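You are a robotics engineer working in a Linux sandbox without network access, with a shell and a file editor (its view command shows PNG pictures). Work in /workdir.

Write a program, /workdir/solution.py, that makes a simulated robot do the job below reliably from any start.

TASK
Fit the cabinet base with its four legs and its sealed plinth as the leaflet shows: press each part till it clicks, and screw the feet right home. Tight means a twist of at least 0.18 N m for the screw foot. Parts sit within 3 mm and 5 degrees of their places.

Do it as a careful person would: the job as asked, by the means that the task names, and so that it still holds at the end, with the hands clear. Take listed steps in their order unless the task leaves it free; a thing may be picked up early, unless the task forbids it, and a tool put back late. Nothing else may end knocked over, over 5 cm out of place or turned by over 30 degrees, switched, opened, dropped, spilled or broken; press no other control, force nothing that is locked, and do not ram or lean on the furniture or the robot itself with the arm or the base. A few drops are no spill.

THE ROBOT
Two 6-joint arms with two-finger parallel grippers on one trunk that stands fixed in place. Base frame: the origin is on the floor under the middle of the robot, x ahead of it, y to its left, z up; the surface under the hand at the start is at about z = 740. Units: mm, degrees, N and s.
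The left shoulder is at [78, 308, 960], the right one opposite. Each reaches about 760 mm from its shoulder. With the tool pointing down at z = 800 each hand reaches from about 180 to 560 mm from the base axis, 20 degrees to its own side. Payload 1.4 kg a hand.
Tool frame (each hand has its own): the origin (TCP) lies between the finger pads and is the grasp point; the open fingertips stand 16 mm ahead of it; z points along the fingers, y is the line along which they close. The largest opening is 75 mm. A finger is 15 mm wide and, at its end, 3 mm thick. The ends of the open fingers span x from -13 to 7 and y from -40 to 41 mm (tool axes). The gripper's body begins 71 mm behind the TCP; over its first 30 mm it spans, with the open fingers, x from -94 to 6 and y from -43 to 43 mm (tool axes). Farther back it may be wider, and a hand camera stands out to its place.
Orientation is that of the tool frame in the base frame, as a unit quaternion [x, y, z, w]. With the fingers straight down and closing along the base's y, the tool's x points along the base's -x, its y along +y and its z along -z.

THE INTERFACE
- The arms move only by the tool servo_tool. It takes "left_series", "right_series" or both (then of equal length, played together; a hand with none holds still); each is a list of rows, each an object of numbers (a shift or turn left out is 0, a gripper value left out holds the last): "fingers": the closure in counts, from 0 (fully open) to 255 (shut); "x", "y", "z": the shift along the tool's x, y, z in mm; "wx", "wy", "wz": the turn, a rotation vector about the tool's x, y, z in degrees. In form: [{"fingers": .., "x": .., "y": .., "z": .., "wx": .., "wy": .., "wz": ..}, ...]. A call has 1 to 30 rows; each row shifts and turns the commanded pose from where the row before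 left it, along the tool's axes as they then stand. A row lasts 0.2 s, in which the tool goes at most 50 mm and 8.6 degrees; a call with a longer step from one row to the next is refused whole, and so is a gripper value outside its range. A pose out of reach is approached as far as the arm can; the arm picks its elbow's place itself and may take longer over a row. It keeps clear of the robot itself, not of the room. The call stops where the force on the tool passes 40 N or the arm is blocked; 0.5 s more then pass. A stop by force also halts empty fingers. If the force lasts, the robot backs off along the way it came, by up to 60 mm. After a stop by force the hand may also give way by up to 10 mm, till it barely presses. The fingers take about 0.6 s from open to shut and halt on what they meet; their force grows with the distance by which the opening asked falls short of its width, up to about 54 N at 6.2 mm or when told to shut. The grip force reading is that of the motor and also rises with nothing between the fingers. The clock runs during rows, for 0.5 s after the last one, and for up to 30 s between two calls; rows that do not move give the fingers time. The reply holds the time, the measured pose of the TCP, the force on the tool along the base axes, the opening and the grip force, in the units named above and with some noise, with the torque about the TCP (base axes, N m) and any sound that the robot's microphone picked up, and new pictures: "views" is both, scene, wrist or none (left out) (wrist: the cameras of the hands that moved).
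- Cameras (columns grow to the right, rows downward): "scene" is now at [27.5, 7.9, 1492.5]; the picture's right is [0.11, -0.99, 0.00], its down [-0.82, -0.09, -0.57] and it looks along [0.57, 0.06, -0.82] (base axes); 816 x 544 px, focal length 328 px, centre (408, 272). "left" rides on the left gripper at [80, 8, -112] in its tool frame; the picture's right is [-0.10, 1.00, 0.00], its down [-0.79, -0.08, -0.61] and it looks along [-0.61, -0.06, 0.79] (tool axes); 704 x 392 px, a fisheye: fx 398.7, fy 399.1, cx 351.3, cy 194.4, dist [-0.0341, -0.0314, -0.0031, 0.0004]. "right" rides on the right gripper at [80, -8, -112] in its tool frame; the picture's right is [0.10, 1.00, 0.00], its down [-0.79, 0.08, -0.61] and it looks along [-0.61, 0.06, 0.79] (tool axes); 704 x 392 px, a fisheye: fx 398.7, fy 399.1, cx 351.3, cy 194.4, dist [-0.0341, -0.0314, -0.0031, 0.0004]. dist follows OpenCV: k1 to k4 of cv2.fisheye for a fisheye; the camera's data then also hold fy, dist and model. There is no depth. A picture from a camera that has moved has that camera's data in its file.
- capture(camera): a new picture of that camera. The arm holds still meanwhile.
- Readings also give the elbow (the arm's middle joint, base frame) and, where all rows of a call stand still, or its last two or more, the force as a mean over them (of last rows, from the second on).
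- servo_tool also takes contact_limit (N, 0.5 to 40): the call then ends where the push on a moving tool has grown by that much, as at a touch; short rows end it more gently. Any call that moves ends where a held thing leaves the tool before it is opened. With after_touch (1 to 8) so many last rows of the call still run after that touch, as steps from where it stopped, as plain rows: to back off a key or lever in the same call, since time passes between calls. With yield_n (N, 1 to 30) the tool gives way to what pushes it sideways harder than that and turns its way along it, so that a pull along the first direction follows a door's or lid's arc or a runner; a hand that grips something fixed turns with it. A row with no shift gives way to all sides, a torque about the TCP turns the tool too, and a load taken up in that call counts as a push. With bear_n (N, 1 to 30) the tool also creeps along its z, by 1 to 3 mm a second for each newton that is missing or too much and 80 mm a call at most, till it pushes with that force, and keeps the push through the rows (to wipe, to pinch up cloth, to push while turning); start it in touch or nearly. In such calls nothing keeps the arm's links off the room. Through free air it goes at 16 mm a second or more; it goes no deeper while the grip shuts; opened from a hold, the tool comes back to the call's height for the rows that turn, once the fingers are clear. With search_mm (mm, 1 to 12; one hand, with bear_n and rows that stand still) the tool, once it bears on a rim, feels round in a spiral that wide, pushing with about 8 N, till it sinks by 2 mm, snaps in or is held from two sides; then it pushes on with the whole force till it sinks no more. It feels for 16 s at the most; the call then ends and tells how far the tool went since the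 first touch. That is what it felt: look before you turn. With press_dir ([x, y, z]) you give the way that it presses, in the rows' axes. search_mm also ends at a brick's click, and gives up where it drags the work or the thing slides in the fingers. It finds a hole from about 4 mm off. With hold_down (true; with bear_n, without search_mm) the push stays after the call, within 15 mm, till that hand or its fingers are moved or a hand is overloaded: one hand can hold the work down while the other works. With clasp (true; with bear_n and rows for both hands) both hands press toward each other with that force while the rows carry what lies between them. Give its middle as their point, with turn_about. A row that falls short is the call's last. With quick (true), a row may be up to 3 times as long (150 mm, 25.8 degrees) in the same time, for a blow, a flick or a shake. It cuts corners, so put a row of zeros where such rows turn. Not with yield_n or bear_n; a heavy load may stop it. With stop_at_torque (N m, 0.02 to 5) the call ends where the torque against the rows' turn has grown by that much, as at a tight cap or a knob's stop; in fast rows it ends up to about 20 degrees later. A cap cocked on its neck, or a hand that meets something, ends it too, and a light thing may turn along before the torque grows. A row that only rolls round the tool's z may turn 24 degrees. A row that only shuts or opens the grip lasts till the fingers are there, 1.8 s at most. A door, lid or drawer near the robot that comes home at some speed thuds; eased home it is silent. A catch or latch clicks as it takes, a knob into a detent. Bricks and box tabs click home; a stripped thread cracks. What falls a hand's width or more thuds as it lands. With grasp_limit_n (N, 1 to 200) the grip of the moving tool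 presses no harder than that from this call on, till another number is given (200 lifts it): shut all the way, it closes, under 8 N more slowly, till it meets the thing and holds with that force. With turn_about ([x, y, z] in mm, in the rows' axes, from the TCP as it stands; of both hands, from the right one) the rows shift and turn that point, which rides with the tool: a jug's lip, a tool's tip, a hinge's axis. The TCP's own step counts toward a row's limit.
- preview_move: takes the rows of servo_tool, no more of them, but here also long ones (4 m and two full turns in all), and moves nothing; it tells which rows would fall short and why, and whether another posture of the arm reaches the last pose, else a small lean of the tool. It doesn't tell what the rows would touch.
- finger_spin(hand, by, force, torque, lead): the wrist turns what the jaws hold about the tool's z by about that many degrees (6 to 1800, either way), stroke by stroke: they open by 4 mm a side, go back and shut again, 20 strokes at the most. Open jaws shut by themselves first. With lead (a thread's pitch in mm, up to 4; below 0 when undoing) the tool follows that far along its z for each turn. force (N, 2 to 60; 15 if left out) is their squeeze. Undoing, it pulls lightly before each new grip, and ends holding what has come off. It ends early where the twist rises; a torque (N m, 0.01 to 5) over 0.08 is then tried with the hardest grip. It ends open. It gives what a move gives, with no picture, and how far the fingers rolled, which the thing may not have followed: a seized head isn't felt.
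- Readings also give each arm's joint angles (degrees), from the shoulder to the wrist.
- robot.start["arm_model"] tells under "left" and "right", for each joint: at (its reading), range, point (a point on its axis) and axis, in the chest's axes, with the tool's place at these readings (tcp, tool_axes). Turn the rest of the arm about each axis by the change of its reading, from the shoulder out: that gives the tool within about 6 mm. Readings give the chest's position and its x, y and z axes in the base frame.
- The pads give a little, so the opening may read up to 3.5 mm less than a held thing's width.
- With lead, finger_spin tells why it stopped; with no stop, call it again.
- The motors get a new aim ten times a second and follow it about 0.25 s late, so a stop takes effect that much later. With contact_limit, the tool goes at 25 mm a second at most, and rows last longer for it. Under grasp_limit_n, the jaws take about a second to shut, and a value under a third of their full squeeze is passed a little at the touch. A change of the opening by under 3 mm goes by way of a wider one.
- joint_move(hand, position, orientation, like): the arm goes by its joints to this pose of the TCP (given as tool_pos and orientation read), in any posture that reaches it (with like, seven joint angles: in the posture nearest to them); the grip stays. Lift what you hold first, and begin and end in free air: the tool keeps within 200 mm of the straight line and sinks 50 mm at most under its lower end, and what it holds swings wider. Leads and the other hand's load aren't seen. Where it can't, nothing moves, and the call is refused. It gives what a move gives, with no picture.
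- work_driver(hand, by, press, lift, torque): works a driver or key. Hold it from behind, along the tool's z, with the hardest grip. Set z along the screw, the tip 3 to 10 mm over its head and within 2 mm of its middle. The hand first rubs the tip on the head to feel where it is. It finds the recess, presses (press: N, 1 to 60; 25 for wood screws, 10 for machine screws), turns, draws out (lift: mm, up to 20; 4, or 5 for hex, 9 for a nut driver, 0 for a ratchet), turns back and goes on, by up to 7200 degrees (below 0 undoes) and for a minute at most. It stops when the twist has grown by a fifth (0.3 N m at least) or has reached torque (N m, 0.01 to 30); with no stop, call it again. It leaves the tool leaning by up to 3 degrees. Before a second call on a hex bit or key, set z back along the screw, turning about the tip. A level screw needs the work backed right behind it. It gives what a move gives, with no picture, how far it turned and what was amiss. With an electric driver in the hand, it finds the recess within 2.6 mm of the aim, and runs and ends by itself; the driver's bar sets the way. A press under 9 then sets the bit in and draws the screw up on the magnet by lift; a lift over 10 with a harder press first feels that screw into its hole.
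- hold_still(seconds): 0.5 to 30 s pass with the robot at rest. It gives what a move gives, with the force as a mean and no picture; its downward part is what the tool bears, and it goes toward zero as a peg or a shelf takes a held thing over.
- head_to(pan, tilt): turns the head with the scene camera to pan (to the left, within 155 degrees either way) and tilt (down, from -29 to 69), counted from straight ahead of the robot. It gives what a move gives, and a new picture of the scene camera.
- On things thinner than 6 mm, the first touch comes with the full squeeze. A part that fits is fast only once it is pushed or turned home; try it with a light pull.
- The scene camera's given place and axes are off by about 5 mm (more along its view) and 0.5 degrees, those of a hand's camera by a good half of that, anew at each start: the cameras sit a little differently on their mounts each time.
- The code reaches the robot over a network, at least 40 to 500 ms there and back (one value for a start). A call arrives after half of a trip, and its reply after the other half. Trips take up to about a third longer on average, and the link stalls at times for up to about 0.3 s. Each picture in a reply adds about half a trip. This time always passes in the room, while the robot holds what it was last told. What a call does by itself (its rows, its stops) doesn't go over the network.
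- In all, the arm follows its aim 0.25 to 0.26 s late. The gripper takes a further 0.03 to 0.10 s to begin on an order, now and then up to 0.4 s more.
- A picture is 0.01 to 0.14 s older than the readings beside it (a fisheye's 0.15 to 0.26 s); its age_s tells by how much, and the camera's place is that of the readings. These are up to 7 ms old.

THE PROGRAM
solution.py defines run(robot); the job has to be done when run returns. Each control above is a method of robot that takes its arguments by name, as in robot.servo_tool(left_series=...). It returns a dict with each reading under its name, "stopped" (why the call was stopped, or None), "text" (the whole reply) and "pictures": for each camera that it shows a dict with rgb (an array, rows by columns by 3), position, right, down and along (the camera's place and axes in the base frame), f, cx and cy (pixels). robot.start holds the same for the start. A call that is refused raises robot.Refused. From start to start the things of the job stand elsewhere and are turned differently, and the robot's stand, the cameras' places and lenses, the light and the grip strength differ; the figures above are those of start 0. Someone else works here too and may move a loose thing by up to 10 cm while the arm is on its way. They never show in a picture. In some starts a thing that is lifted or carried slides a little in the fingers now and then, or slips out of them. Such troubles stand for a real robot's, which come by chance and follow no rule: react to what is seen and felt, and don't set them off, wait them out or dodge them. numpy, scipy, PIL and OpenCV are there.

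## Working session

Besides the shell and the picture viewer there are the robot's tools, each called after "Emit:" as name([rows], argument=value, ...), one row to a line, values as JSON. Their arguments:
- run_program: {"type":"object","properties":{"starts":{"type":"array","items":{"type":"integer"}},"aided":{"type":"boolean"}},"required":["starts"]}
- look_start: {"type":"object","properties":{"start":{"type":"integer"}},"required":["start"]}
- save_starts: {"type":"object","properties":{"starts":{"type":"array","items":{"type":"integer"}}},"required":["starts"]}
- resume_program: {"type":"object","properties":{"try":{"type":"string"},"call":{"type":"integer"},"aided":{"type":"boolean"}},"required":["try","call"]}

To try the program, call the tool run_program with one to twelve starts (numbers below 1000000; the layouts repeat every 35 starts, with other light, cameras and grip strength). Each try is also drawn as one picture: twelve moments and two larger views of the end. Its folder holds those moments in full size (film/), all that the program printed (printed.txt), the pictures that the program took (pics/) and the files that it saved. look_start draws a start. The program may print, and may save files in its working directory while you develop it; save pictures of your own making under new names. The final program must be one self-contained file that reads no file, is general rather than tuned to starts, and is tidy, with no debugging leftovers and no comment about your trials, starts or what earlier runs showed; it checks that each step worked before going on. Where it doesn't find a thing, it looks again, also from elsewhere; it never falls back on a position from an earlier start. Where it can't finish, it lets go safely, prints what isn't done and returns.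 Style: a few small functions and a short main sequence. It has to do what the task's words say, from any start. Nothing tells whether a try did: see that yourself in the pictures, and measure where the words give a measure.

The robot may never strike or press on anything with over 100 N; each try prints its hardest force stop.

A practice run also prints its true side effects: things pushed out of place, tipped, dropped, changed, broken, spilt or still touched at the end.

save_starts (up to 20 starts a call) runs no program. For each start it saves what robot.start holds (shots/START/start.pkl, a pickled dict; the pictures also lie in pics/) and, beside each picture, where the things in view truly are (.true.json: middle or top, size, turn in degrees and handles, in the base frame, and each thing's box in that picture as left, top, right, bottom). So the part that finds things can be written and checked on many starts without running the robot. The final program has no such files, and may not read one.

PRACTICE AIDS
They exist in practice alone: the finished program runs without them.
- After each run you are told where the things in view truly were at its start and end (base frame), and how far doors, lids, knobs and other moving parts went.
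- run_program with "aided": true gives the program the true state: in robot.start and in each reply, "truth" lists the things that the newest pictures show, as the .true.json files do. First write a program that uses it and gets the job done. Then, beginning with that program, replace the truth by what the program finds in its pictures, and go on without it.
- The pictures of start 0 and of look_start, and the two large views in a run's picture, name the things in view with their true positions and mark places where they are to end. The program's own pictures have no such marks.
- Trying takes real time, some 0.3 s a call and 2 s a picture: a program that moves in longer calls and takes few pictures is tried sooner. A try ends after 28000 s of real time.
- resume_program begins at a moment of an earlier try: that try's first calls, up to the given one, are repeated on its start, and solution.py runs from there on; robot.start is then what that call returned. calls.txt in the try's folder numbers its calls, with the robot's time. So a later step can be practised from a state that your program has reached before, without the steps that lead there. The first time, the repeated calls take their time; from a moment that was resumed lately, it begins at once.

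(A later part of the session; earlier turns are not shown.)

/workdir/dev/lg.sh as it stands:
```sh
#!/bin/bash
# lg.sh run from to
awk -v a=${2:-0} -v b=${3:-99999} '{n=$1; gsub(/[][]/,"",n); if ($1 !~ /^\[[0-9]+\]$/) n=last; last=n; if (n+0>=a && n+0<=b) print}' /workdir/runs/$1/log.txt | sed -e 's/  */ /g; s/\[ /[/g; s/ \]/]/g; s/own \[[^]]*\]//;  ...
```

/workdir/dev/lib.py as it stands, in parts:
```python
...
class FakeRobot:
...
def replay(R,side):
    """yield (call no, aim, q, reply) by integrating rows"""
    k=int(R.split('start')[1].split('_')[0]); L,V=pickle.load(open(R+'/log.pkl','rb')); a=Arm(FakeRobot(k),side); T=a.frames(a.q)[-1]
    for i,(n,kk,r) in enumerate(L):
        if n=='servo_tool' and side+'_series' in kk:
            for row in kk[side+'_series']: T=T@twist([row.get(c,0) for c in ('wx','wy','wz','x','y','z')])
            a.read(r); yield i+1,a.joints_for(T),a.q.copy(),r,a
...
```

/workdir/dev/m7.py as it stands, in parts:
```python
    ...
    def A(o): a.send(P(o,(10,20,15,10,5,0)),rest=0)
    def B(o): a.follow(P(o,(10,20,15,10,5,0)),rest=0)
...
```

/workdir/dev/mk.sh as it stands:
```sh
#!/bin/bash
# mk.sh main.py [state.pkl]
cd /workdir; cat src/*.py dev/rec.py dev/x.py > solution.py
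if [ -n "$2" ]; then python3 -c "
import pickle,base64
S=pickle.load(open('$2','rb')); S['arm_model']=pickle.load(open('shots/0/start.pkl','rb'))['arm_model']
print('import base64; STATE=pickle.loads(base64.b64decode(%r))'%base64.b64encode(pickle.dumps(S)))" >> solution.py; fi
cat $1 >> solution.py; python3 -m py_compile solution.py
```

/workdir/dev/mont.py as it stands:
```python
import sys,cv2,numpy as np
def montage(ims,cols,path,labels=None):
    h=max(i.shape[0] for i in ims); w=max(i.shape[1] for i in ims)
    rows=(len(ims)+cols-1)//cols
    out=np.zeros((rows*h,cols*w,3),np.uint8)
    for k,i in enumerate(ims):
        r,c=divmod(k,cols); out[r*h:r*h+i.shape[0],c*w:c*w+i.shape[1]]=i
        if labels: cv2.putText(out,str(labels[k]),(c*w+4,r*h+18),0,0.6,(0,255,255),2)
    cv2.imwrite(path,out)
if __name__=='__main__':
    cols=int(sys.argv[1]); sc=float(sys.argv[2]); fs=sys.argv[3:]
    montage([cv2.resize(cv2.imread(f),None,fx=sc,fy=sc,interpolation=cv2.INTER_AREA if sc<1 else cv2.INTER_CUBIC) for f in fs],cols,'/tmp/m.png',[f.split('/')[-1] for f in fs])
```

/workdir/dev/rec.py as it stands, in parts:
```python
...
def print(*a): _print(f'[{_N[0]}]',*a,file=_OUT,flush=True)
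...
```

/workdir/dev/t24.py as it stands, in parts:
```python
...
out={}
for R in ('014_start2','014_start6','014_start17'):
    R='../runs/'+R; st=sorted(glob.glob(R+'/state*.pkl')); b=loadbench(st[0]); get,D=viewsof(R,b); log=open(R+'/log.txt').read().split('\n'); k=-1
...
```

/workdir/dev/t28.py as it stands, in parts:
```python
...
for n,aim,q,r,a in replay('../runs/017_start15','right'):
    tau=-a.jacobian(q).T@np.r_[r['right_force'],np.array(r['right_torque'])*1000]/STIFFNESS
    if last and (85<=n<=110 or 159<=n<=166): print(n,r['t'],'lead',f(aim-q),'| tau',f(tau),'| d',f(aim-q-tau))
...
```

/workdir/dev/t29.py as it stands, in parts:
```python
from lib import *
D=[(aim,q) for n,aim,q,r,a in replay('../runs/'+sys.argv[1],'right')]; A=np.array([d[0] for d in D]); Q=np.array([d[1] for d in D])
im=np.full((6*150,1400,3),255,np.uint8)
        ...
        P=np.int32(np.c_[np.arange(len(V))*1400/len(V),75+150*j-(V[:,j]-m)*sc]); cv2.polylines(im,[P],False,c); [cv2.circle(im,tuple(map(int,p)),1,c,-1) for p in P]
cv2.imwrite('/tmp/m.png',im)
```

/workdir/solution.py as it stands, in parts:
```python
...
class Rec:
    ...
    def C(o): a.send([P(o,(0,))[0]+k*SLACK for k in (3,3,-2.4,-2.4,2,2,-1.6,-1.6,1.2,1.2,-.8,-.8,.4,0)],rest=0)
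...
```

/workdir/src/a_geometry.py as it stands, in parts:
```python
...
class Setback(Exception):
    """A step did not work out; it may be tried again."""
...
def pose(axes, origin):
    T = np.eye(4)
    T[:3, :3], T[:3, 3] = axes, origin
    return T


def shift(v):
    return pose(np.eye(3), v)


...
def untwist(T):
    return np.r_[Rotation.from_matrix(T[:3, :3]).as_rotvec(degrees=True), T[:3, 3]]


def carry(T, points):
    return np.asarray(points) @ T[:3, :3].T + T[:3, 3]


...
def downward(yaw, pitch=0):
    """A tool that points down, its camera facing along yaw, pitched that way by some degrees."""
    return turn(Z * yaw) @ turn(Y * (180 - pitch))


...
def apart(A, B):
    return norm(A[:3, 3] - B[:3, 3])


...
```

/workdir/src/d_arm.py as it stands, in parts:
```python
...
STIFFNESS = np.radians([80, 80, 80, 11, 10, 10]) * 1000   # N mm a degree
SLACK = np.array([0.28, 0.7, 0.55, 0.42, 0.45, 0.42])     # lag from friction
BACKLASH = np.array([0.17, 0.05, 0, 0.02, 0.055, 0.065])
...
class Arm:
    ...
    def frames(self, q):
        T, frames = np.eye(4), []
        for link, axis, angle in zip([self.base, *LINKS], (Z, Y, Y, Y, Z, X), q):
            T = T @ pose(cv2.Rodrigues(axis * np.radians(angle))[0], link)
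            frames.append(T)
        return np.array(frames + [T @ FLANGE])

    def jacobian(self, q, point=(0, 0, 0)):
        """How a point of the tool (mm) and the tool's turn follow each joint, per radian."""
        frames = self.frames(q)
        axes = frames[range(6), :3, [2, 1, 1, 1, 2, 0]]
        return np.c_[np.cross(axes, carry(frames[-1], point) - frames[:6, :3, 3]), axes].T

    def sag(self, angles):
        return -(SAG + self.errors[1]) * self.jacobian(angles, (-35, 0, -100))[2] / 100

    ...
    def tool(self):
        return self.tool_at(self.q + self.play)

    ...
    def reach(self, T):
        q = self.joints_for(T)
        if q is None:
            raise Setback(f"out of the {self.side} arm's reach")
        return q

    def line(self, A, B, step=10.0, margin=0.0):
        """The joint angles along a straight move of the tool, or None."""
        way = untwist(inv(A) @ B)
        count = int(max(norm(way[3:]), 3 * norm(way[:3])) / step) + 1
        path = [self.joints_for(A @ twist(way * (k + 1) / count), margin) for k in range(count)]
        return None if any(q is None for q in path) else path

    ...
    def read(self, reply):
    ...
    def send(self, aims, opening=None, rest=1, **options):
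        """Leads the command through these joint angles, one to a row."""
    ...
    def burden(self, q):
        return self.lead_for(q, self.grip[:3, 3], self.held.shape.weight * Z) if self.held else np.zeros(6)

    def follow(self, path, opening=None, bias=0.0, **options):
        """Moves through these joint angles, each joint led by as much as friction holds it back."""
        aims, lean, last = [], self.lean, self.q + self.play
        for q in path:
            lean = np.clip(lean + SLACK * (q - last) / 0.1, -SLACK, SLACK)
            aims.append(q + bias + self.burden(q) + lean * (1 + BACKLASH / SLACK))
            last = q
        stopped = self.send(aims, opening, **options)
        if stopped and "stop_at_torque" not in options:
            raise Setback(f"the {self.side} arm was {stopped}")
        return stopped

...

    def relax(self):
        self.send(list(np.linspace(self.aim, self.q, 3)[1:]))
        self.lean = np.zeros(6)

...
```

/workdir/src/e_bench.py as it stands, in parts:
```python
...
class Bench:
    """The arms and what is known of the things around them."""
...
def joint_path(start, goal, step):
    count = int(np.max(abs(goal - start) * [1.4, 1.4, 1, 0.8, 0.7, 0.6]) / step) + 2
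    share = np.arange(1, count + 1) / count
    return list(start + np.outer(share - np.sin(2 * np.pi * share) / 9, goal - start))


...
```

Emit:
run_program(starts=[15,17,6], aided=true)

```text
start 15: the program ran to its end; ended at 226 s after 91 calls; force stops 0; side effects: none; picture: runs/019_start15/film.png
truly, at the start (base frame, mm): cabinet base panel middle [373.0, -37.0, 749.0], turned -91.0 degrees; plinth clip middle [462.0, 184.0, 773.0], turned 80.0 degrees; plinth clip middle [464.0, -290.0, 773.0], turned -110.0 degrees; plinth board middle [398.0, -465.0, 792.0], turned -179.0 degrees; leg socket middle [442.0, 346.0, 757.0], turned 179.0 degrees; leg tube middle [275.0, 180.0, 786.0], turned -90.0 degrees; screw foot middle [701.0, 257.0, 759.0], turned -157.0 degrees; leg socket middle [251.0, -340.0, 771.0], turned -98.0 degrees; leg tube middle [264.0, -256.0, 786.0], turned -98.0 degrees; screw foot middle [562.0, -286.0, 760.0], turned -161.0 degrees; leg socket middle [586.0, 29.0, 757.0], turned -18.0 degrees; leg tube middle [284.0, 348.0, 779.0], turned -92.0 degrees; screw foot middle [515.0, 265.0, 762.0], turned -90.0 degrees; leg socket middle [375.0, -548.0, 757.0], turned -13.0 degrees; leg tube middle [704.0, -289.0, 779.0], turned 74.0 degrees; screw foot middle [489.0, -375.0, 762.0], turned -98.0 degrees
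truly, at the end (base frame, mm): cabinet base panel middle [373.0, -37.0, 749.0], turned -91.0 degrees; plinth clip middle [462.0, 184.0, 773.0], turned 80.0 degrees; plinth clip middle [464.0, -290.0, 773.0], turned -110.0 degrees; plinth board middle [398.0, -465.0, 792.0], turned -179.0 degrees; leg socket middle [442.0, 346.0, 757.0], turned 179.0 degrees; leg tube middle [275.0, 180.0, 786.0], turned -90.0 degrees; screw foot middle [701.0, 257.0, 759.0], turned -157.0 degrees; leg socket middle [251.0, -340.0, 771.0], turned -98.0 degrees; leg tube middle [264.0, -256.0, 786.0], turned -98.0 degrees; screw foot middle [562.0, -286.0, 760.0], turned -161.0 degrees; leg socket middle [586.0, 29.0, 757.0], turned -18.0 degrees; leg tube middle [284.0, 348.0, 779.0], turned -92.0 degrees; screw foot middle [515.0, 265.0, 762.0], turned -90.0 degrees; leg tube middle [704.0, -289.0, 779.0], turned 74.0 degrees; screw foot middle [489.0, -375.0, 762.0], turned -98.0 degrees; plinth seal middle [383.0, 481.0, 748.0], turned 152.0 degrees

start 17: the program ran to its end; ended at 218 s after 91 calls; force stops 0; side effects: none; picture: runs/019_start17/film.png
truly, at the start (base frame, mm): cabinet base panel middle [398.0, 10.0, 749.0], turned -90.0 degrees; plinth clip middle [436.0, 238.0, 773.0], turned -50.0 degrees; plinth clip middle [480.0, -237.0, 773.0], turned 133.0 degrees; plinth board middle [443.0, -449.0, 792.0], turned 164.0 degrees; leg socket middle [401.0, 567.0, 757.0], turned -76.0 degrees; leg tube middle [275.0, 230.0, 786.0], turned -90.0 degrees; screw foot middle [301.0, 439.0, 759.0], turned -93.0 degrees; leg socket middle [260.0, -302.0, 771.0], turned -93.0 degrees; leg tube middle [586.0, -248.0, 779.0], turned -176.0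 degrees; screw foot middle [698.0, -228.0, 759.0], turned -17.0 degrees; leg socket middle [566.0, 74.0, 757.0], turned 127.0 degrees; leg tube middle [355.0, 230.0, 786.0], turned -90.0 degrees; screw foot middle [657.0, 371.0, 759.0], turned -176.0 degrees; leg socket middle [340.0, -306.0, 771.0], turned -93.0 degrees; leg tube middle [345.0, -221.0, 786.0], turned -93.0 degrees; screw foot middle [500.0, -315.0, 762.0], turned -93.0 degrees
truly, at the end (base frame, mm): cabinet base panel middle [398.0, 10.0, 749.0], turned -90.0 degrees; plinth clip middle [436.0, 238.0, 773.0], turned -50.0 degrees; plinth clip middle [480.0, -237.0, 773.0], turned 133.0 degrees; plinth board middle [443.0, -449.0, 792.0], turned 164.0 degrees; leg socket middle [401.0, 567.0, 757.0], turned -76.0 degrees; leg tube middle [275.0, 230.0, 786.0], turned -90.0 degrees; screw foot middle [301.0, 439.0, 759.0], turned -93.0 degrees; leg socket middle [260.0, -302.0, 771.0], turned -93.0 degrees; leg tube middle [586.0, -248.0, 779.0], turned -176.0 degrees; screw foot middle [698.0, -228.0, 759.0], turned -17.0 degrees; leg socket middle [566.0, 74.0, 757.0], turned 127.0 degrees; leg tube middle [355.0, 230.0, 786.0], turned -90.0 degrees; screw foot middle [657.0, 371.0, 759.0], turned -176.0 degrees; leg socket middle [340.0, -306.0, 771.0], turned -93.0 degrees; leg tube middle [345.0, -221.0, 786.0], turned -93.0 degrees; screw foot middle [500.0, -315.0, 762.0], turned -93.0 degrees

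start 6: the program ran to its end; ended at 218 s after 91 calls; force stops 0; side effects: none; picture: runs/019_start6/film.png
truly, at the start (base frame, mm): cabinet base panel middle [477.0, 3.0, 749.0], turned -90.0 degrees; plinth clip middle [498.0, 234.0, 773.0], turned 156.0 degrees; plinth clip middle [438.0, -209.0, 773.0], turned 151.0 degrees; plinth board middle [490.0, -455.0, 792.0], turned -176.0 degrees; leg socket middle [543.0, 379.0, 757.0], turned 103.0 degrees; leg tube middle [297.0, 225.0, 786.0], turned -91.0 degrees; screw foot middle [458.0, 307.0, 762.0], turned -91.0 degrees; leg socket middle [289.0, -293.0, 771.0], turned -92.0 degrees; leg tube middle [292.0, -208.0, 786.0], turned -92.0 degrees; screw foot middle [449.0, -298.0, 762.0], turned -92.0 degrees; leg socket middle [613.0, 246.0, 757.0], turned 149.0 degrees; leg tube middle [377.0, 223.0, 786.0], turned -91.0 degrees; screw foot middle [359.0, 397.0, 759.0], turned -89.0 degrees; leg socket middle [369.0, -295.0, 771.0], turned -92.0 degrees; leg tube middle [372.0, -210.0, 786.0], turned -92.0 degrees; screw foot middle [657.0, -272.0, 759.0], turned -105.0 degrees
truly, at the end (base frame, mm): cabinet base panel middle [477.0, 3.0, 749.0], turned -90.0 degrees; plinth clip middle [498.0, 234.0, 773.0], turned 156.0 degrees; plinth clip middle [438.0, -209.0, 773.0], turned 151.0 degrees; plinth board middle [490.0, -455.0, 792.0], turned -176.0 degrees; leg socket middle [543.0, 379.0, 757.0], turned 103.0 degrees; leg tube middle [297.0, 225.0, 786.0], turned -91.0 degrees; screw foot middle [458.0, 307.0, 762.0], turned -91.0 degrees; leg socket middle [289.0, -293.0, 771.0], turned -92.0 degrees; leg tube middle [292.0, -208.0, 786.0], turned -92.0 degrees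; screw foot middle [449.0, -298.0, 762.0], turned -92.0 degrees; leg socket middle [613.0, 246.0, 757.0], turned 149.0 degrees; leg tube middle [377.0, 223.0, 786.0], turned -91.0 degrees; screw foot middle [359.0, 397.0, 759.0], turned -89.0 degrees; leg socket middle [369.0, -295.0, 771.0], turned -92.0 degrees; leg tube middle [372.0, -210.0, 786.0], turned -92.0 degrees; screw foot middle [657.0, -272.0, 759.0], turned -105.0 degrees
```

```bash
cd /workdir; for r in runs/019*; do echo $r; dev/lg.sh $(basename $r); done
```

```text
runs/019_start15
[16] A mean [2.72 0.66 3.73 0.17 -0.19 -0.22] sd [1.36 1. 1.9 0.12 0.28 0.11] 
 q [-0. 0.12 -1.08 0.65 0.11 0.07] [0.1 0.13 0.31 0.14 0.03 0.12]
[31] B mean [0.96 0.88 -1.15 -0.11 0.2 0.02] sd [0.92 1. 1.45 0.17 0.13 0.17] 
 q [0.03 0.61 -0.58 0.22 -0.01 0.06] [0.2 0.17 0.4 0.35 0.2 0.25]
[46] D mean [0.86 6.25 3.26 0.68 -0.01 0.02] sd [0.93 0.88 1.71 0.12 0.25 0.13] 
 q [0.29 0.24 -1.1 0.54 0.47 0.5] [0.09 0.14 0.3 0.24 0.1 0.17]
[61] D2 mean [1.41 6. 4.69 0.49 -0.07 0.05] sd [0.82 0.74 1.35 0.14 0.13 0.15] 
 q [0.33 0.27 -1.5 0.92 0.27 0.47] [0.11 0.14 0.3 0.25 0.14 0.17]
[76] E mean [1.66 6.25 6.4 0.22 -0.1 0.03] sd [0.64 0.84 1.6 0.15 0.23 0.13] 
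 q [0.48 0.32 -2. 1.43 -0.03 0.57] [0.14 0.2 0.27 0.24 0.18 0.14]
[91] C mean [2.72 0.4 1.46 -0.65 -0.05 -0.02] sd [1.21 0.71 1.29 0.09 0.18 0.17] 
 q [0.26 0.76 -1.41 0.92 -0.6 0.17] [0.12 0.28 0.37 0.17 0.07 0.14]
[91] real 216.7920458316803 cpu 0.6705185399999999 pics 0
runs/019_start17
[16] A mean [2.53 1.04 3.97 0.05 -0.3 -0.15] sd [1.16 0.8 1.71 0.09 0.25 0.1] 
 q [-0.01 0.05 -1.02 0.61 -0.05 0.1] [0.09 0.14 0.29 0.13 0.05 0.11]
[31] B mean [0.95 1.01 -1.13 -0.05 0.07 0.03] sd [0.85 0.73 0.55 0.06 0.14 0.11] 
 q [0.04 0.47 -0.37 0. 0.02 0.05] [0.24 0.18 0.29 0.21 0.09 0.22]
[46] D mean [1.16 6.54 4.44 0.8 -0.26 0.16] sd [0.8 0.67 1.62 0.12 0.12 0.06] 
 q [0.31 -0.01 -0.98 0.4 0.5 0.39] [0.12 0.15 0.33 0.24 0.09 0.13]
[61] D2 mean [1.54 6.29 5.24 0.63 -0.08 0.14] sd [0.56 0.38 1.03 0.17 0.13 0.12] 
 q [0.3 0.22 -1.56 0.96 0.42 0.38] [0.07 0.12 0.21 0.24 0.15 0.12]
[76] E mean [1.07 5.94 5.78 0.29 -0.06 0.12] sd [0.63 0.5 1.67 0.13 0.19 0.15] 
 q [0.43 0.22 -1.7 1.24 0.08 0.46] [0.06 0.17 0.23 0.19 0.1 0.16]
[91] C mean [2.79 -0.23 2.24 -0.65 -0.16 0.09] sd [0.77 0.92 0.96 0.13 0.14 0.1] 
 q [0.2 0.57 -1.31 0.9 -0.61 -0.01] [0.1 0.17 0.24 0.14 0.1 0.11]
[91] real 210.8614251613617 cpu 0.66209119 pics 0
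runs/019_start6
[16] A mean [3.24 -0.06 3.5 -0.03 -0.28 -0.18] sd [1.2 0.79 2.01 0.11 0.27 0.07] 
 q [-0.02 0.17 -1.11 0.62 -0.09 -0.03] [0.07 0.15 0.3 0.13 0.03 0.12]
[31] B mean [1.69 1. -1.34 -0. -0.02 0.04] sd [0.69 0.74 0.97 0.12 0.14 0.19] 
 q [0.03 0.52 -0.39 -0.13 0.02 0.02] [0.2 0.16 0.32 0.25 0.16 0.24]
[46] D mean [1.42 6.37 3.4 0.78 -0.2 0.1] sd [0.78 0.41 1.15 0.05 0.17 0.11] 
 q [0.27 0.14 -0.97 0.3 0.5 0.4] [0.07 0.16 0.22 0.13 0.09 0.1]
[61] D2 mean [1.87 6.02 4.61 0.62 -0.07 0.08] sd [0.55 0.34 1.46 0.13 0.15 0.12] 
 q [0.25 0.31 -1.54 0.86 0.41 0.38] [0.05 0.14 0.24 0.22 0.15 0.12]
[76] E mean [2.02 6.12 5.58 0.3 -0.24 0.19] sd [0.81 0.46 2.1 0.15 0.27 0.1] 
 q [0.43 0.27 -1.72 1.05 0.04 0.38] [0.07 0.16 0.26 0.22 0.17 0.13]
[91] C mean [3.01 -0.33 0.92 -0.61 -0.06 0.02] sd [0.85 0.46 0.77 0.11 0.12 0.12] 
 q [0.14 0.75 -1.28 0.76 -0.53 0.01] [0.08 0.1 0.21 0.14 0.09 0.13]
[91] real 209.24211645126343 cpu 0.6730084500000001 pics 0
```

```bash
cd /workdir/dev && cat > t30.py <<'EOF'
from lib import *
for R,n in (('019_start15',15),('019_start17',15),('018_start15',12)):
    D=[]
    for k,aim,q,r,a in replay('../runs/'+R,'right'):
        F=np.r_[r.get('right_mean force',r['right_force']),1000*np.array(r['right_torque'])]
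        D.append(np.r_[aim-q,-a.jacobian(q).T@F/STIFFNESS])
    D=np.array(D)[1:]
    print(R)
    for i in range(0,len(D),n): print(i,D[i:i+n].mean(0)[:6],D[i:i+n].mean(0)[6:],D[i:i+n].std(0)[6:])
    if R=='019_start15': print(D[:,2].round(1))
L,V=pickle.load(open('../runs/019_start15/log.pkl','rb')); print(L[20][2]['text'])
EOF
python3 t30.py
```

```text
019_start15
0 [ 0.01 -0.81  1.05 -0.75 -0.11 -0.06] [ 0.01  0.2   0.25  0.7  -0.   -0.  ] [0.16 0.21 0.21 0.85 0.54 0.13]
15 [-0.18 -0.57  1.15 -0.74  0.04 -0.09] [ 0.01  0.16  0.06 -0.43  0.04  0.07] [0.21 0.19 0.32 1.39 0.75 0.22]
30 [-0.3  -0.95  1.09 -0.64 -0.45 -0.51] [-0.06  0.24  0.35  1.17 -0.37 -0.19] [0.1  0.11 0.15 0.93 0.36 0.18]
45 [-0.34 -0.96  1.47 -1.   -0.28 -0.48] [-0.09  0.18  0.32  1.28 -0.49 -0.19] [0.15 0.17 0.24 1.22 0.51 0.15]
60 [-0.47 -0.99  1.97 -1.53  0.01 -0.55] [-0.05  0.23  0.25  0.58 -0.36 -0.16] [0.13 0.16 0.25 1.33 0.48 0.15]
75 [-0.27 -1.49  1.48 -1.04  0.6  -0.18] [-0.03 -0.02 -0.07 -0.39 -0.1  -0.03] [0.08 0.21 0.5  2.6  0.27 0.21]
[0.5 0.5 0.8 1.1 0.7 1.1 1.3 1.2 0.9 0.8 1.1 1.3 1.2 1.5 1.7 1.4 1.6 1.1 1.3 1.7 1.3 1.1 1.8 0.8 0.9 1.2 1.2 0.3 0.9 0.6 0.9 0.9 1.3 1.3 1.  0.6 0.8 0.7 0.8 1.2 1.2 0.9 1.6 1.6 1.4 1.1 1.  1.3 1.9
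 1.5 1.6 0.8 1.4 1.5 1.5 1.3 1.8 1.6 1.8 1.7 1.7 1.8 2.2 2.  2.4 1.8 1.9 1.8 1.8 2.1 2.4 1.7 2.1 1.6 2.4 2.5 0.8 1.4 1.5 1.5 1.8 1.5 1.2 1.  1.1 1.7 1.3 1.  1.8 2.2]
019_start17
0 [ 0.01 -0.73  1.01 -0.72  0.05 -0.09] [ 0.01  0.19  0.22  0.54  0.05 -0.01] [0.16 0.16 0.26 1.25 0.59 0.2 ]
15 [-0.14 -0.41  0.95 -0.58  0.07 -0.15] [-0.04  0.26  0.21  0.23 -0.14 -0.06] [0.18 0.16 0.21 0.99 0.62 0.25]
30 [-0.31 -0.69  0.98 -0.5  -0.5  -0.4 ] [-0.08  0.17  0.22  0.65 -0.42 -0.18] [0.13 0.15 0.17 0.75 0.47 0.2 ]
45 [-0.29 -0.91  1.57 -1.06 -0.42 -0.38] [-0.04  0.24  0.36  1.3  -0.32 -0.18] [0.09 0.12 0.17 1.05 0.32 0.17]
60 [-0.43 -0.9   1.71 -1.37 -0.1  -0.46] [-0.03  0.23  0.31  0.99 -0.34 -0.21] [0.14 0.2  0.2  0.89 0.52 0.17]
75 [-0.21 -1.27  1.29 -0.99  0.61  0.  ] [ 0.05 -0.07 -0.09 -0.32  0.15  0.08] [0.1  0.17 0.44 2.4  0.37 0.18]
018_start15
0 [ 0.21 -0.3   0.1  -0.42  0.45 -0.39] [ 0.1  -0.08 -0.28 -1.6   0.46  0.02] [0.14 0.23 0.27 1.09 0.46 0.14]
12 [ 0.08 -0.42  0.13 -0.31  0.54 -0.21] [0.17 0.17 0.15 0.24 0.57 0.07] [0.14 0.14 0.12 0.63 0.48 0.16]
24 [ 0.08 -0.44  0.06 -0.24  0.14 -0.19] [ 0.13  0.13  0.09 -0.01  0.4   0.02] [0.19 0.13 0.2  1.01 0.69 0.2 ]
36 [ 0.11 -0.46  0.01 -0.19 -0.44 -0.2 ] [-0.06  0.05 -0.07 -0.7  -0.25 -0.02] [0.13 0.18 0.18 0.98 0.48 0.14]
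48 [ 0.06 -0.51  0.01  0.12 -0.19 -0.19] [-0.01 -0.03 -0.11 -0.64 -0.09 -0.02] [0.11 0.17 0.27 1.34 0.4  0.19]
60 [ 0.08 -0.52  0.03  0.18 -0.1  -0.13] [ 0.06 -0.05 -0.13 -0.65  0.15 -0.  ] [0.12 0.15 0.28 1.48 0.35 0.12]
72 [ 0.14 -0.54  0.06 -0.3  -0.11 -0.06] [-0.04 -0.08 -0.23 -1.22 -0.17 -0.15] [0.14 0.12 0.13 0.86 0.49 0.19]
84 [ 0.08 -0.56  0.11 -0.47 -0.11 -0.01] [-0.05 -0.16 -0.32 -1.55 -0.28 -0.1 ] [0.13 0.14 0.21 0.96 0.45 0.11]
96 [ 0.26 -0.61  0.18 -0.46 -0.1  -0.02] [ 0.11 -0.02 -0.06 -0.4   0.33  0.07] [0.12 0.14 0.21 0.96 0.39 0.2 ]
108 [ 0.46 -0.63  0.19 -0.43 -0.11 -0.01] [ 0.1   0.12  0.06 -0.12  0.27  0.04] [0.1  0.1  0.18 0.91 0.4  0.16]
120 [ 0.5  -0.79  0.05 -0.22 -0.11 -0.01] [0.07 0.1  0.23 1.11 0.26 0.01] [0.17 0.16 0.27 1.45 0.66 0.22]
132 [ 0.37 -1.44 -0.23  0.14 -0.12  0.07] [ 0.01  0.04  0.4   2.67  0.07 -0.01] [0.13 0.11 0.14 0.76 0.41 0.15]
144 [ 0.34 -1.35 -0.54  0.21 -0.1   0.09] [ 0.06 -0.04  0.19  1.48  0.26  0.14] [0.22 0.16 0.14 0.56 0.73 0.21]
156 [ 0.28 -0.95 -0.79  0.37 -0.08  0.09] [-0.01 -0.04  0.09  0.8  -0.06  0.05] [0.11 0.23 0.31 1.45 0.37 0.13]
168 [ 0.27  0.04 -0.79  0.22 -0.09  0.09] [-0.01 -0.17 -0.38 -1.89 -0.01  0.01] [0.1  0.12 0.27 1.44 0.41 0.15]
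180 [ 0.33  0.32 -0.57  0.01 -0.09  0.17] [-0.05 -0.02 -0.22 -1.51 -0.12 -0.05] [0.12 0.12 0.15 0.89 0.33 0.11]
192 [ 0.29  0.2  -0.49  0.   -0.11  0.67] [-0.02 -0.08 -0.4  -2.43 -0.06  0.03] [0.21 0.13 0.24 1.14 0.67 0.14]
204 [ 0.23 -0.01 -0.38  0.   -0.1   0.8 ] [-0.01 -0.16 -0.47 -2.51 -0.03  0.13] [0.11 0.15 0.15 0.7  0.42 0.19]
216 [ 0.2  -0.12 -0.27 -0.   -0.1   0.79] [ 0.02 -0.11 -0.46 -2.7   0.09  0.14] [0.07 0.04 0.04 0.17 0.22 0.1 ]
t: 40.7
left_tool_pos: [289.2, 418.3, 1001.5]
left_orientation: [-0.002, 1.0, 0.003, -0.004]
left_force: [0.2, -0.9, -0.7]
left_torque: [-0.02, 0.01, 0.02]
left_grip_width: 74.9
left_grasp_force: 0.2
left_joint angles: [-23.2, 6.0, 0.0, 93.5, 80.8, 90.4, -23.0]
left_elbow: [104.0, 319.2, 1223.0]
right_tool_pos: [422.7, -150.4, 894.9]
right_orientation: [-0.232, 0.967, 0.026, 0.105]
right_force: [0.6, -0.8, 1.1]
right_torque: [-0.02, 0.02, -0.02]
right_grip_width: 74.9
right_grasp_force: 0.1
right_joint angles: [22.5, 26.6, 0.0, 90.3, 50.8, 88.9, -4.5]
right_elbow: [187.9, -247.1, 1196.0]
right joints allow a turn about the tool's z of: [120.0, -110.0]
chest position: [-0.0, 0.0, 960.2]
chest axes: [[1.0, 0.0, 0.0], [0.0, 1.0, 0.0], [0.0, 0.0, 1.0]]
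head pan, tilt: [1.7, 60.0]
```

```bash
cd /workdir/dev && cat > t31.py <<'EOF'
from lib import *
L,V=pickle.load(open('../runs/019_start15/log.pkl','rb')); print(FakeRobot(15).start['left_tool_pos'])
for i in (0,1,2,4,8,16,40,90): print(L[i][2]['t'],L[i][2]['left_tool_pos'],L[i][2]['left_joint angles'])
# idle arm after a move
L,V=pickle.load(open('../runs/014_start17/log.pkl','rb'))
R=[(i,k,r) for i,(n,k,r) in enumerate(L) if n=='servo_tool']
for i,k,r in R[11:26]: print(i,list(k)[0][:1],r['t'],r['left_tool_pos'],r['left_joint angles'])
print()
for k,aim,q,r,a in replay('../runs/018_start15','right'):
    if 124<k<196 and k%2==0: A=a.frames(aim)[-1]; B=a.frames(q)[-1]; print(k,r['t'],B[:3,3]-A[:3,3],untwist(B@inv(A))[:3],(q-aim)[1:4],r['right_force'])
EOF
python3 t31.py
```

```text
[289.2, 418.3, 1001.5]
2.0 [289.2, 418.3, 1001.5] [-23.2, 6.0, 0.0, 93.5, 80.8, 90.4, -23.0]
4.0 [289.2, 418.3, 1001.5] [-23.2, 6.0, 0.0, 93.5, 80.8, 90.4, -23.0]
5.9 [289.2, 418.3, 1001.5] [-23.2, 6.0, 0.0, 93.5, 80.8, 90.4, -23.0]
9.7 [289.2, 418.3, 1001.5] [-23.2, 6.0, 0.0, 93.5, 80.8, 90.4, -23.0]
17.3 [289.2, 418.3, 1001.5] [-23.2, 6.0, 0.0, 93.5, 80.8, 90.4, -23.0]
32.8 [289.2, 418.3, 1001.5] [-23.2, 6.0, 0.0, 93.5, 80.8, 90.4, -23.0]
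80.9 [289.3, 418.3, 1001.6] [-23.2, 6.0, 0.0, 93.5, 80.8, 90.4, -23.0]
226.0 [289.3, 418.2, 1001.5] [-23.2, 6.0, 0.0, 93.5, 80.8, 90.4, -23.0]
20 l 44.5 [381.3, 231.7, 968.4] [6.7, 10.9, 0.0, 94.6, 71.9, 65.0, -82.4]
22 l 48.3 [398.9, 29.1, 998.3] [49.9, 30.8, 0.0, 65.2, 80.9, 104.9, -100.8]
24 l 55.1 [233.2, 540.4, 981.9] [-49.7, 6.1, 0.0, 97.2, 68.1, 92.8, -20.3]
25 l 57.9 [128.3, 561.2, 975.1] [-75.4, -0.3, 0.0, 105.2, 65.0, 89.9, -0.2]
26 r 65.3 [128.2, 561.0, 975.0] [-75.4, -0.4, 0.0, 105.2, 65.0, 89.9, -0.2]
27 r 68.1 [128.1, 560.9, 975.0] [-75.4, -0.4, 0.0, 105.2, 65.0, 89.9, -0.2]
29 r 71.1 [128.1, 560.9, 974.9] [-75.5, -0.4, 0.0, 105.2, 65.0, 89.9, -0.2]
31 r 74.1 [128.1, 560.8, 974.9] [-75.5, -0.4, 0.0, 105.3, 65.0, 89.9, -0.2]
33 r 77.7 [128.0, 560.8, 974.9] [-75.5, -0.4, 0.0, 105.3, 65.0, 89.8, -0.2]
35 r 80.7 [128.0, 560.7, 974.9] [-75.5, -0.4, 0.0, 105.3, 64.9, 89.8, -0.1]
37 r 84.1 [128.0, 560.7, 974.9] [-75.5, -0.4, 0.0, 105.3, 64.9, 89.8, -0.1]
39 r 86.5 [128.0, 560.7, 974.9] [-75.5, -0.4, 0.0, 105.3, 64.9, 89.8, -0.1]
41 r 90.1 [127.7, 560.5, 974.8] [-75.5, -0.4, 0.0, 105.3, 64.9, 89.8, -0.1]
43 r 94.7 [127.7, 560.5, 974.8] [-75.5, -0.5, 0.0, 105.3, 64.9, 89.8, -0.1]
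45 r 97.6 [127.7, 560.5, 974.8] [-75.5, -0.5, 0.0, 105.3, 64.9, 89.8, -0.1]

126 140.5 [-0.27 -3.76 -3.83] [-0.26  0.85 -0.52] [ 0.64 -0.08  0.33] [2.1, -0.8, 0.5]
128 142.7 [-0.32 -4.13 -4.49] [-0.31  0.96 -0.56] [ 0.74 -0.07  0.34] [0.6, 0.1, 0.1]
130 144.9 [ 0.25 -3.33 -5.93] [-0.28  0.87 -0.49] [ 0.91 -0.02  0.01] [0.5, 0.8, -1.1]
132 147.1 [-0.43 -2.4  -6.96] [-0.36  1.01 -0.32] [1.06 0.   0.  ] [2.7, 0.8, 0.2]
134 149.3 [-0.68 -2.78 -8.29] [-0.43  1.22 -0.36] [1.25 0.02 0.02] [1.7, 0.5, 0.0]
136 151.5 [-1.03 -2.61 -9.61] [-0.54  1.4  -0.31] [1.45 0.02 0.02] [1.9, 0.3, -0.1]
138 153.7 [ -1.16  -2.8  -10.31] [-0.52  1.31 -0.21] [ 1.36  0.32 -0.27] [2.2, 0.8, 0.4]
140 156.0 [ -1.2   -3.53 -11.2 ] [-0.6   1.5  -0.31] [ 1.52  0.28 -0.18] [1.1, 0.6, -0.2]
142 158.2 [ -1.53  -3.19 -11.32] [-0.6   1.55 -0.26] [ 1.52  0.3  -0.16] [1.5, 1.0, -0.2]
144 160.4 [ -1.28  -3.51 -10.81] [-0.59  1.48 -0.3 ] [ 1.44  0.31 -0.16] [1.6, 1.6, -0.4]
146 162.6 [ -1.75  -2.94 -10.79] [-0.62  1.53 -0.2 ] [ 1.45  0.29 -0.09] [0.5, 0.3, -0.1]
148 164.8 [-2.34 -3.31 -9.51] [-0.54  1.37 -0.21] [ 1.05  0.6  -0.18] [0.9, 0.0, 0.4]
150 167.0 [ -2.52  -3.39 -10.67] [-0.62  1.53 -0.21] [ 1.23  0.59 -0.17] [0.9, 0.6, 0.0]
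152 169.3 [ -1.92  -3.39 -11.2 ] [-0.58  1.5  -0.26] [ 1.32  0.57 -0.28] [2.3, -0.2, -0.8]
154 171.5 [ -2.1   -3.47 -12.44] [-0.66  1.68 -0.25] [ 1.51  0.57 -0.28] [1.1, -0.1, 0.8]
156 173.8 [ -2.15  -3.07 -12.95] [-0.71  1.74 -0.19] [ 1.63  0.5  -0.25] [0.9, -0.1, -0.8]
158 176.1 [ -2.07  -3.24 -12.58] [-0.7   1.69 -0.21] [ 1.56  0.52 -0.25] [1.8, 0.5, -0.1]
160 178.3 [ -1.98  -3.11 -11.37] [-0.61  1.5  -0.2 ] [ 1.35  0.57 -0.3 ] [0.5, 0.4, -0.6]
162 180.5 [ -2.73  -3.26 -11.07] [-0.64  1.39 -0.17] [ 1.09  0.89 -0.45] [0.8, -0.3, -2.0]
164 182.7 [-2.51 -3.14 -9.53] [-0.46  1.2  -0.18] [ 0.85  0.9  -0.47] [-0.1, 0.6, 0.1]
166 184.9 [-2.5  -2.73 -8.22] [-0.47  0.98 -0.11] [ 0.65  0.91 -0.47] [1.5, 0.6, 0.5]
168 187.1 [-3.18 -2.98 -7.27] [-0.42  1.08 -0.11] [ 0.51  0.9  -0.25] [-1.4, -0.1, -0.7]
170 189.4 [-2.86 -3.   -6.02] [-0.3   0.91 -0.15] [ 0.33  0.9  -0.27] [-0.8, -0.1, -0.6]
172 191.6 [-2.41 -2.79 -4.81] [-0.19  0.66 -0.15] [ 0.13  0.91 -0.36] [-1.2, -0.3, -0.1]
174 193.8 [-2.27 -2.42 -3.56] [-0.13  0.47 -0.1 ] [-0.06  0.91 -0.37] [-1.0, -1.0, -0.4]
176 196.0 [-1.97 -2.75 -2.51] [-0.11  0.47 -0.17] [-0.09  0.71 -0.15] [-1.3, -0.6, -0.8]
178 198.2 [-1.7  -2.83 -1.43] [-0.05  0.3  -0.19] [-0.26  0.72 -0.17] [-0.5, -0.9, 0.0]
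180 200.4 [-1.82 -2.66 -1.12] [-0.11  0.28 -0.15] [-0.27  0.68 -0.1 ] [-2.1, -0.6, -0.1]
182 202.6 [-1.52 -2.77 -1.06] [-0.09  0.21 -0.18] [-0.29  0.69 -0.17] [-1.1, -0.4, 0.1]
184 204.8 [-1.11 -2.98  0.18] [ 0.08  0.07 -0.26] [-0.48  0.69 -0.18] [-0.9, -0.1, 0.1]
186 207.1 [-1.67 -3.98 -1.7 ] [-0.25  0.51 -0.32] [-0.07  0.51  0.13] [0.6, 0.2, -0.6]
188 209.3 [-1.86 -3.51 -1.1 ] [-0.13  0.48 -0.17] [-0.17  0.53  0.14] [-1.8, -1.5, -0.7]
190 211.5 [-1.56 -2.82  0.02] [-0.04  0.27 -0.09] [-0.33  0.5   0.09] [-1.9, 0.1, 1.0]
192 213.7 [-1.26 -2.54  0.49] [ 0.03  0.13 -0.08] [-0.41  0.52 -0.  ] [-1.2, -0.6, 0.2]
194 215.9 [-1.09 -2.75  0.22] [-0.02  0.14  0.11] [-0.35  0.5  -0.  ] [-0.6, -1.3, 0.3]
```

```bash
cd /workdir/dev && cat > t32.py <<'EOF'
from lib import *
import itertools
im=np.full((6*130,1500,3),255,np.uint8); x0=0
for R,side in (('019_start15','right'),('019_start17','right'),('014_start17','right'),('014_start6','right'),('014_start6','left')):
    D=np.array([q-aim+a.sag(q)*-1 for n,aim,q,r,a in replay('../runs/'+R,side) if aim is not None])
    for j in range(6):
        for y in (-2,-1,0,1,2): cv2.line(im,(x0,int(65+130*j-y*25)),(x0+int(2.5*len(D)),int(65+130*j-y*25)),(225,225,225) if y else (150,150,150))
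        P=np.int32(np.c_[x0+np.arange(len(D))*2.5,65+130*j-np.clip(D[:,j],-2.5,2.5)*25]); cv2.polylines(im,[P],False,(0,0,255))
    x0+=int(2.5*len(D))+15
cv2.imwrite('/tmp/m.png',im)
EOF
python3 t32.py
```

```text
(no output)
```

View /tmp/m.png

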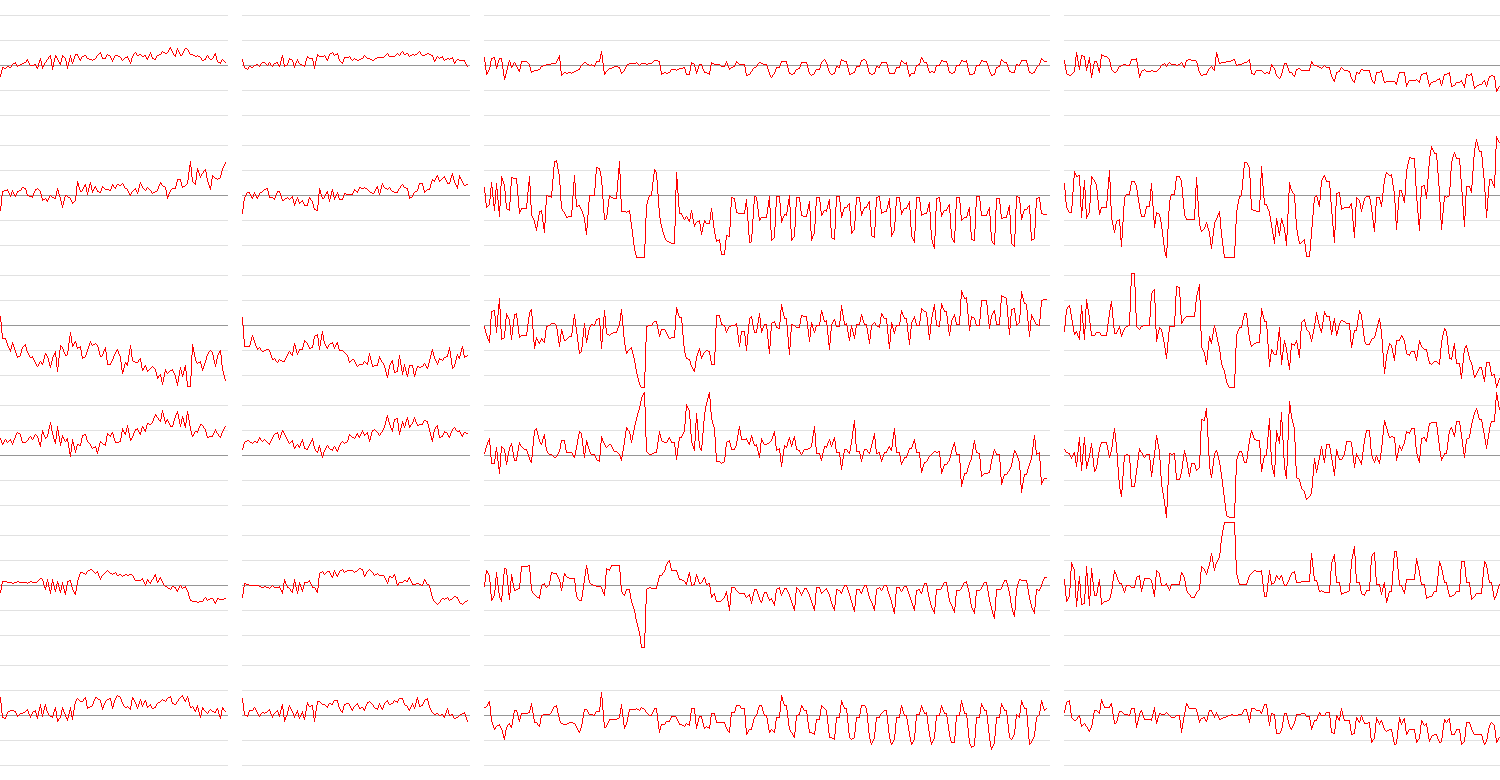

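```bash
cd /workdir && python3 - <<'EOF'
import re
s=open('src/d_arm.py').read()
a=s.index('    def follow(self'); b=s.index('    def relax(self')
s=s[:a]+'''    def follow(self, path, opening=None, load=None, **options):
        """Moves through these joint angles, each joint led by as much as friction holds it back.
        A load is a further lead that builds up against a contact; a move without one ends in
        free air, and so tells how far the robot's command has drifted."""
        aims, lean, last = [], self.lean, self.q + self.play
        for q in path:
            lean = np.clip(lean + SLACK * (q - last) / 0.1, -SLACK, SLACK)
            aims.append(q + (0 if load is None else load) + self.burden(q) + lean * (1 + BACKLASH / SLACK))
            last = q
        stopped = self.send(aims, opening, **options)
        if stopped and "stop_at_torque" not in options:
            raise Setback(f"the {self.side} arm was {stopped}")
        if load is None:
            self.aim = self.aim + 0.6 * np.clip(self.q + self.play - last, -1.5, 1.5)
        return stopped

    def move(self, T, step=10.0, opening=None, load=None):
        """Moves the tool straight to a pose, by a step (mm) a row."""
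        path = self.line(self.tool, T, step)
        if path is None:
            raise Setback(f"out of the {self.side} arm's reach")
        self.follow(path, opening, load)

    def settle(self, T, within=2.0):
        for _ in range(3):
            if apart(T, self.tool) > within:
                self.move(T)

    def hop(self, T, end, load=None, step=2.0, swing=2.0):
        """Lifts the tool and lowers it straight to a height above a pose.  Every joint comes in
        from one side, so that friction acts alike in each hop."""
        heights = np.r_[10, np.arange(18, end, -step), end]
        path = np.array([self.reach(shift(height * Z) @ T) for height in heights])
        travel = path[1] - self.reach(shift(8 * Z) @ T)
        detour = np.where(travel < -0.02, -1, 1) * np.maximum(swing * SLACK - abs(travel), 0)
        path[1:] += np.outer(np.clip(heights[1:] - 8, 0, 10) / 10, detour)
        self.follow(path, load=load)

'''+s[b:]
open('src/d_arm.py','w').write(s)
EOF
cat > dev/m7.py <<'EOF'
@harness
def run(robot):
    b=Bench(robot); a=b.arms[1]; v=int(robot.start['left_tool_pos'][2]*10)%3
    for T0 in (shift([420,-150,890])@downward(27,12),shift([560,-100,890])@downward(0,40)):
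      a.follow(joint_path(a.q,a.reach(T0),5)); rng=np.random.default_rng(1)
      for nm,kw in dict(A=dict(),slow=dict(step=1.2),fast=dict(step=3.4),small=dict(swing=1)).items():
        M=[];C=[]
        for k in range(10):
            o=np.r_[rng.uniform(-1,1,2),0]; a.hop(shift(o)@T0,3,**kw); m=lambda:np.r_[carry(a.tool,(0,0,30))-carry(T0,(0,0,30))-o,untwist(a.tool@inv(T0))[:3]]
            M.append(m())
            if nm=='A': a.move(shift(-5*Z)@a.tool,1.5,load=0); C.append(m()-M[-1])
        M=np.array(M)
        with np.printoptions(precision=2):
            print(nm,'first',M[0,:3],'mean',M[1:].mean(0),'sd',M[1:].std(0))
            if C: print('   cont',np.mean(C,0),np.std(C,0))
EOF
dev/mk.sh dev/m7.py
```

```text
(no output)
```

Emit:
run_program(starts=[15,17], aided=true)

```text
start 15: the program ran to its end; ended at 281 s after 102 calls; force stops 0; side effects: none; picture: runs/020_start15/film.png
truly, at the start (base frame, mm): cabinet base panel middle [373.0, -37.0, 749.0], turned -91.0 degrees; plinth clip middle [462.0, 184.0, 773.0], turned 80.0 degrees; plinth clip middle [464.0, -290.0, 773.0], turned -110.0 degrees; plinth board middle [398.0, -465.0, 792.0], turned -179.0 degrees; leg socket middle [442.0, 346.0, 757.0], turned 179.0 degrees; leg tube middle [275.0, 180.0, 786.0], turned -90.0 degrees; screw foot middle [701.0, 257.0, 759.0], turned -157.0 degrees; leg socket middle [251.0, -340.0, 771.0], turned -98.0 degrees; leg tube middle [264.0, -256.0, 786.0], turned -98.0 degrees; screw foot middle [562.0, -286.0, 760.0], turned -161.0 degrees; leg socket middle [586.0, 29.0, 757.0], turned -18.0 degrees; leg tube middle [284.0, 348.0, 779.0], turned -92.0 degrees; screw foot middle [515.0, 265.0, 762.0], turned -90.0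 degrees; leg socket middle [375.0, -548.0, 757.0], turned -13.0 degrees; leg tube middle [704.0, -289.0, 779.0], turned 74.0 degrees; screw foot middle [489.0, -375.0, 762.0], turned -98.0 degrees
truly, at the end (base frame, mm): cabinet base panel middle [373.0, -37.0, 749.0], turned -91.0 degrees; plinth clip middle [462.0, 184.0, 773.0], turned 80.0 degrees; plinth clip middle [464.0, -290.0, 773.0], turned -110.0 degrees; plinth board middle [398.0, -465.0, 792.0], turned -179.0 degrees; leg socket middle [442.0, 346.0, 757.0], turned 179.0 degrees; leg tube middle [275.0, 180.0, 786.0], turned -90.0 degrees; screw foot middle [701.0, 257.0, 759.0], turned -157.0 degrees; leg socket middle [251.0, -340.0, 771.0], turned -98.0 degrees; leg tube middle [264.0, -256.0, 786.0], turned -98.0 degrees; screw foot middle [562.0, -286.0, 760.0], turned -161.0 degrees; leg socket middle [586.0, 29.0, 757.0], turned -18.0 degrees; leg tube middle [284.0, 348.0, 779.0], turned -92.0 degrees; screw foot middle [515.0, 265.0, 762.0], turned -90.0 degrees; leg socket middle [375.0, -548.0, 757.0], turned -13.0 degrees; leg tube middle [704.0, -289.0, 779.0], turned 74.0 degrees; screw foot middle [489.0, -375.0, 762.0], turned -98.0 degrees

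start 17: the program ran to its end; ended at 271 s after 102 calls; force stops 0; side effects: none; picture: runs/020_start17/film.png
truly, at the start (base frame, mm): cabinet base panel middle [398.0, 10.0, 749.0], turned -90.0 degrees; plinth clip middle [436.0, 238.0, 773.0], turned -50.0 degrees; plinth clip middle [480.0, -237.0, 773.0], turned 133.0 degrees; plinth board middle [443.0, -449.0, 792.0], turned 164.0 degrees; leg socket middle [401.0, 567.0, 757.0], turned -76.0 degrees; leg tube middle [275.0, 230.0, 786.0], turned -90.0 degrees; screw foot middle [301.0, 439.0, 759.0], turned -93.0 degrees; leg socket middle [260.0, -302.0, 771.0], turned -93.0 degrees; leg tube middle [586.0, -248.0, 779.0], turned -176.0 degrees; screw foot middle [698.0, -228.0, 759.0], turned -17.0 degrees; leg socket middle [566.0, 74.0, 757.0], turned 127.0 degrees; leg tube middle [355.0, 230.0, 786.0], turned -90.0 degrees; screw foot middle [657.0, 371.0, 759.0], turned -176.0 degrees; leg socket middle [340.0, -306.0, 771.0], turned -93.0 degrees; leg tube middle [345.0, -221.0, 786.0], turned -93.0 degrees; screw foot middle [500.0, -315.0, 762.0], turned -93.0 degrees
truly, at the end (base frame, mm): cabinet base panel middle [398.0, 10.0, 749.0], turned -90.0 degrees; plinth clip middle [436.0, 238.0, 773.0], turned -50.0 degrees; plinth clip middle [480.0, -237.0, 773.0], turned 133.0 degrees; plinth board middle [443.0, -449.0, 792.0], turned 164.0 degrees; leg socket middle [401.0, 567.0, 757.0], turned -76.0 degrees; leg tube middle [275.0, 230.0, 786.0], turned -90.0 degrees; screw foot middle [301.0, 439.0, 759.0], turned -93.0 degrees; leg socket middle [260.0, -302.0, 771.0], turned -93.0 degrees; leg tube middle [586.0, -248.0, 779.0], turned -176.0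 degrees; screw foot middle [698.0, -228.0, 759.0], turned -17.0 degrees; leg socket middle [566.0, 74.0, 757.0], turned 127.0 degrees; leg tube middle [355.0, 230.0, 786.0], turned -90.0 degrees; screw foot middle [657.0, 371.0, 759.0], turned -176.0 degrees; leg socket middle [340.0, -306.0, 771.0], turned -93.0 degrees; leg tube middle [345.0, -221.0, 786.0], turned -93.0 degrees; screw foot middle [500.0, -315.0, 762.0], turned -93.0 degrees
```

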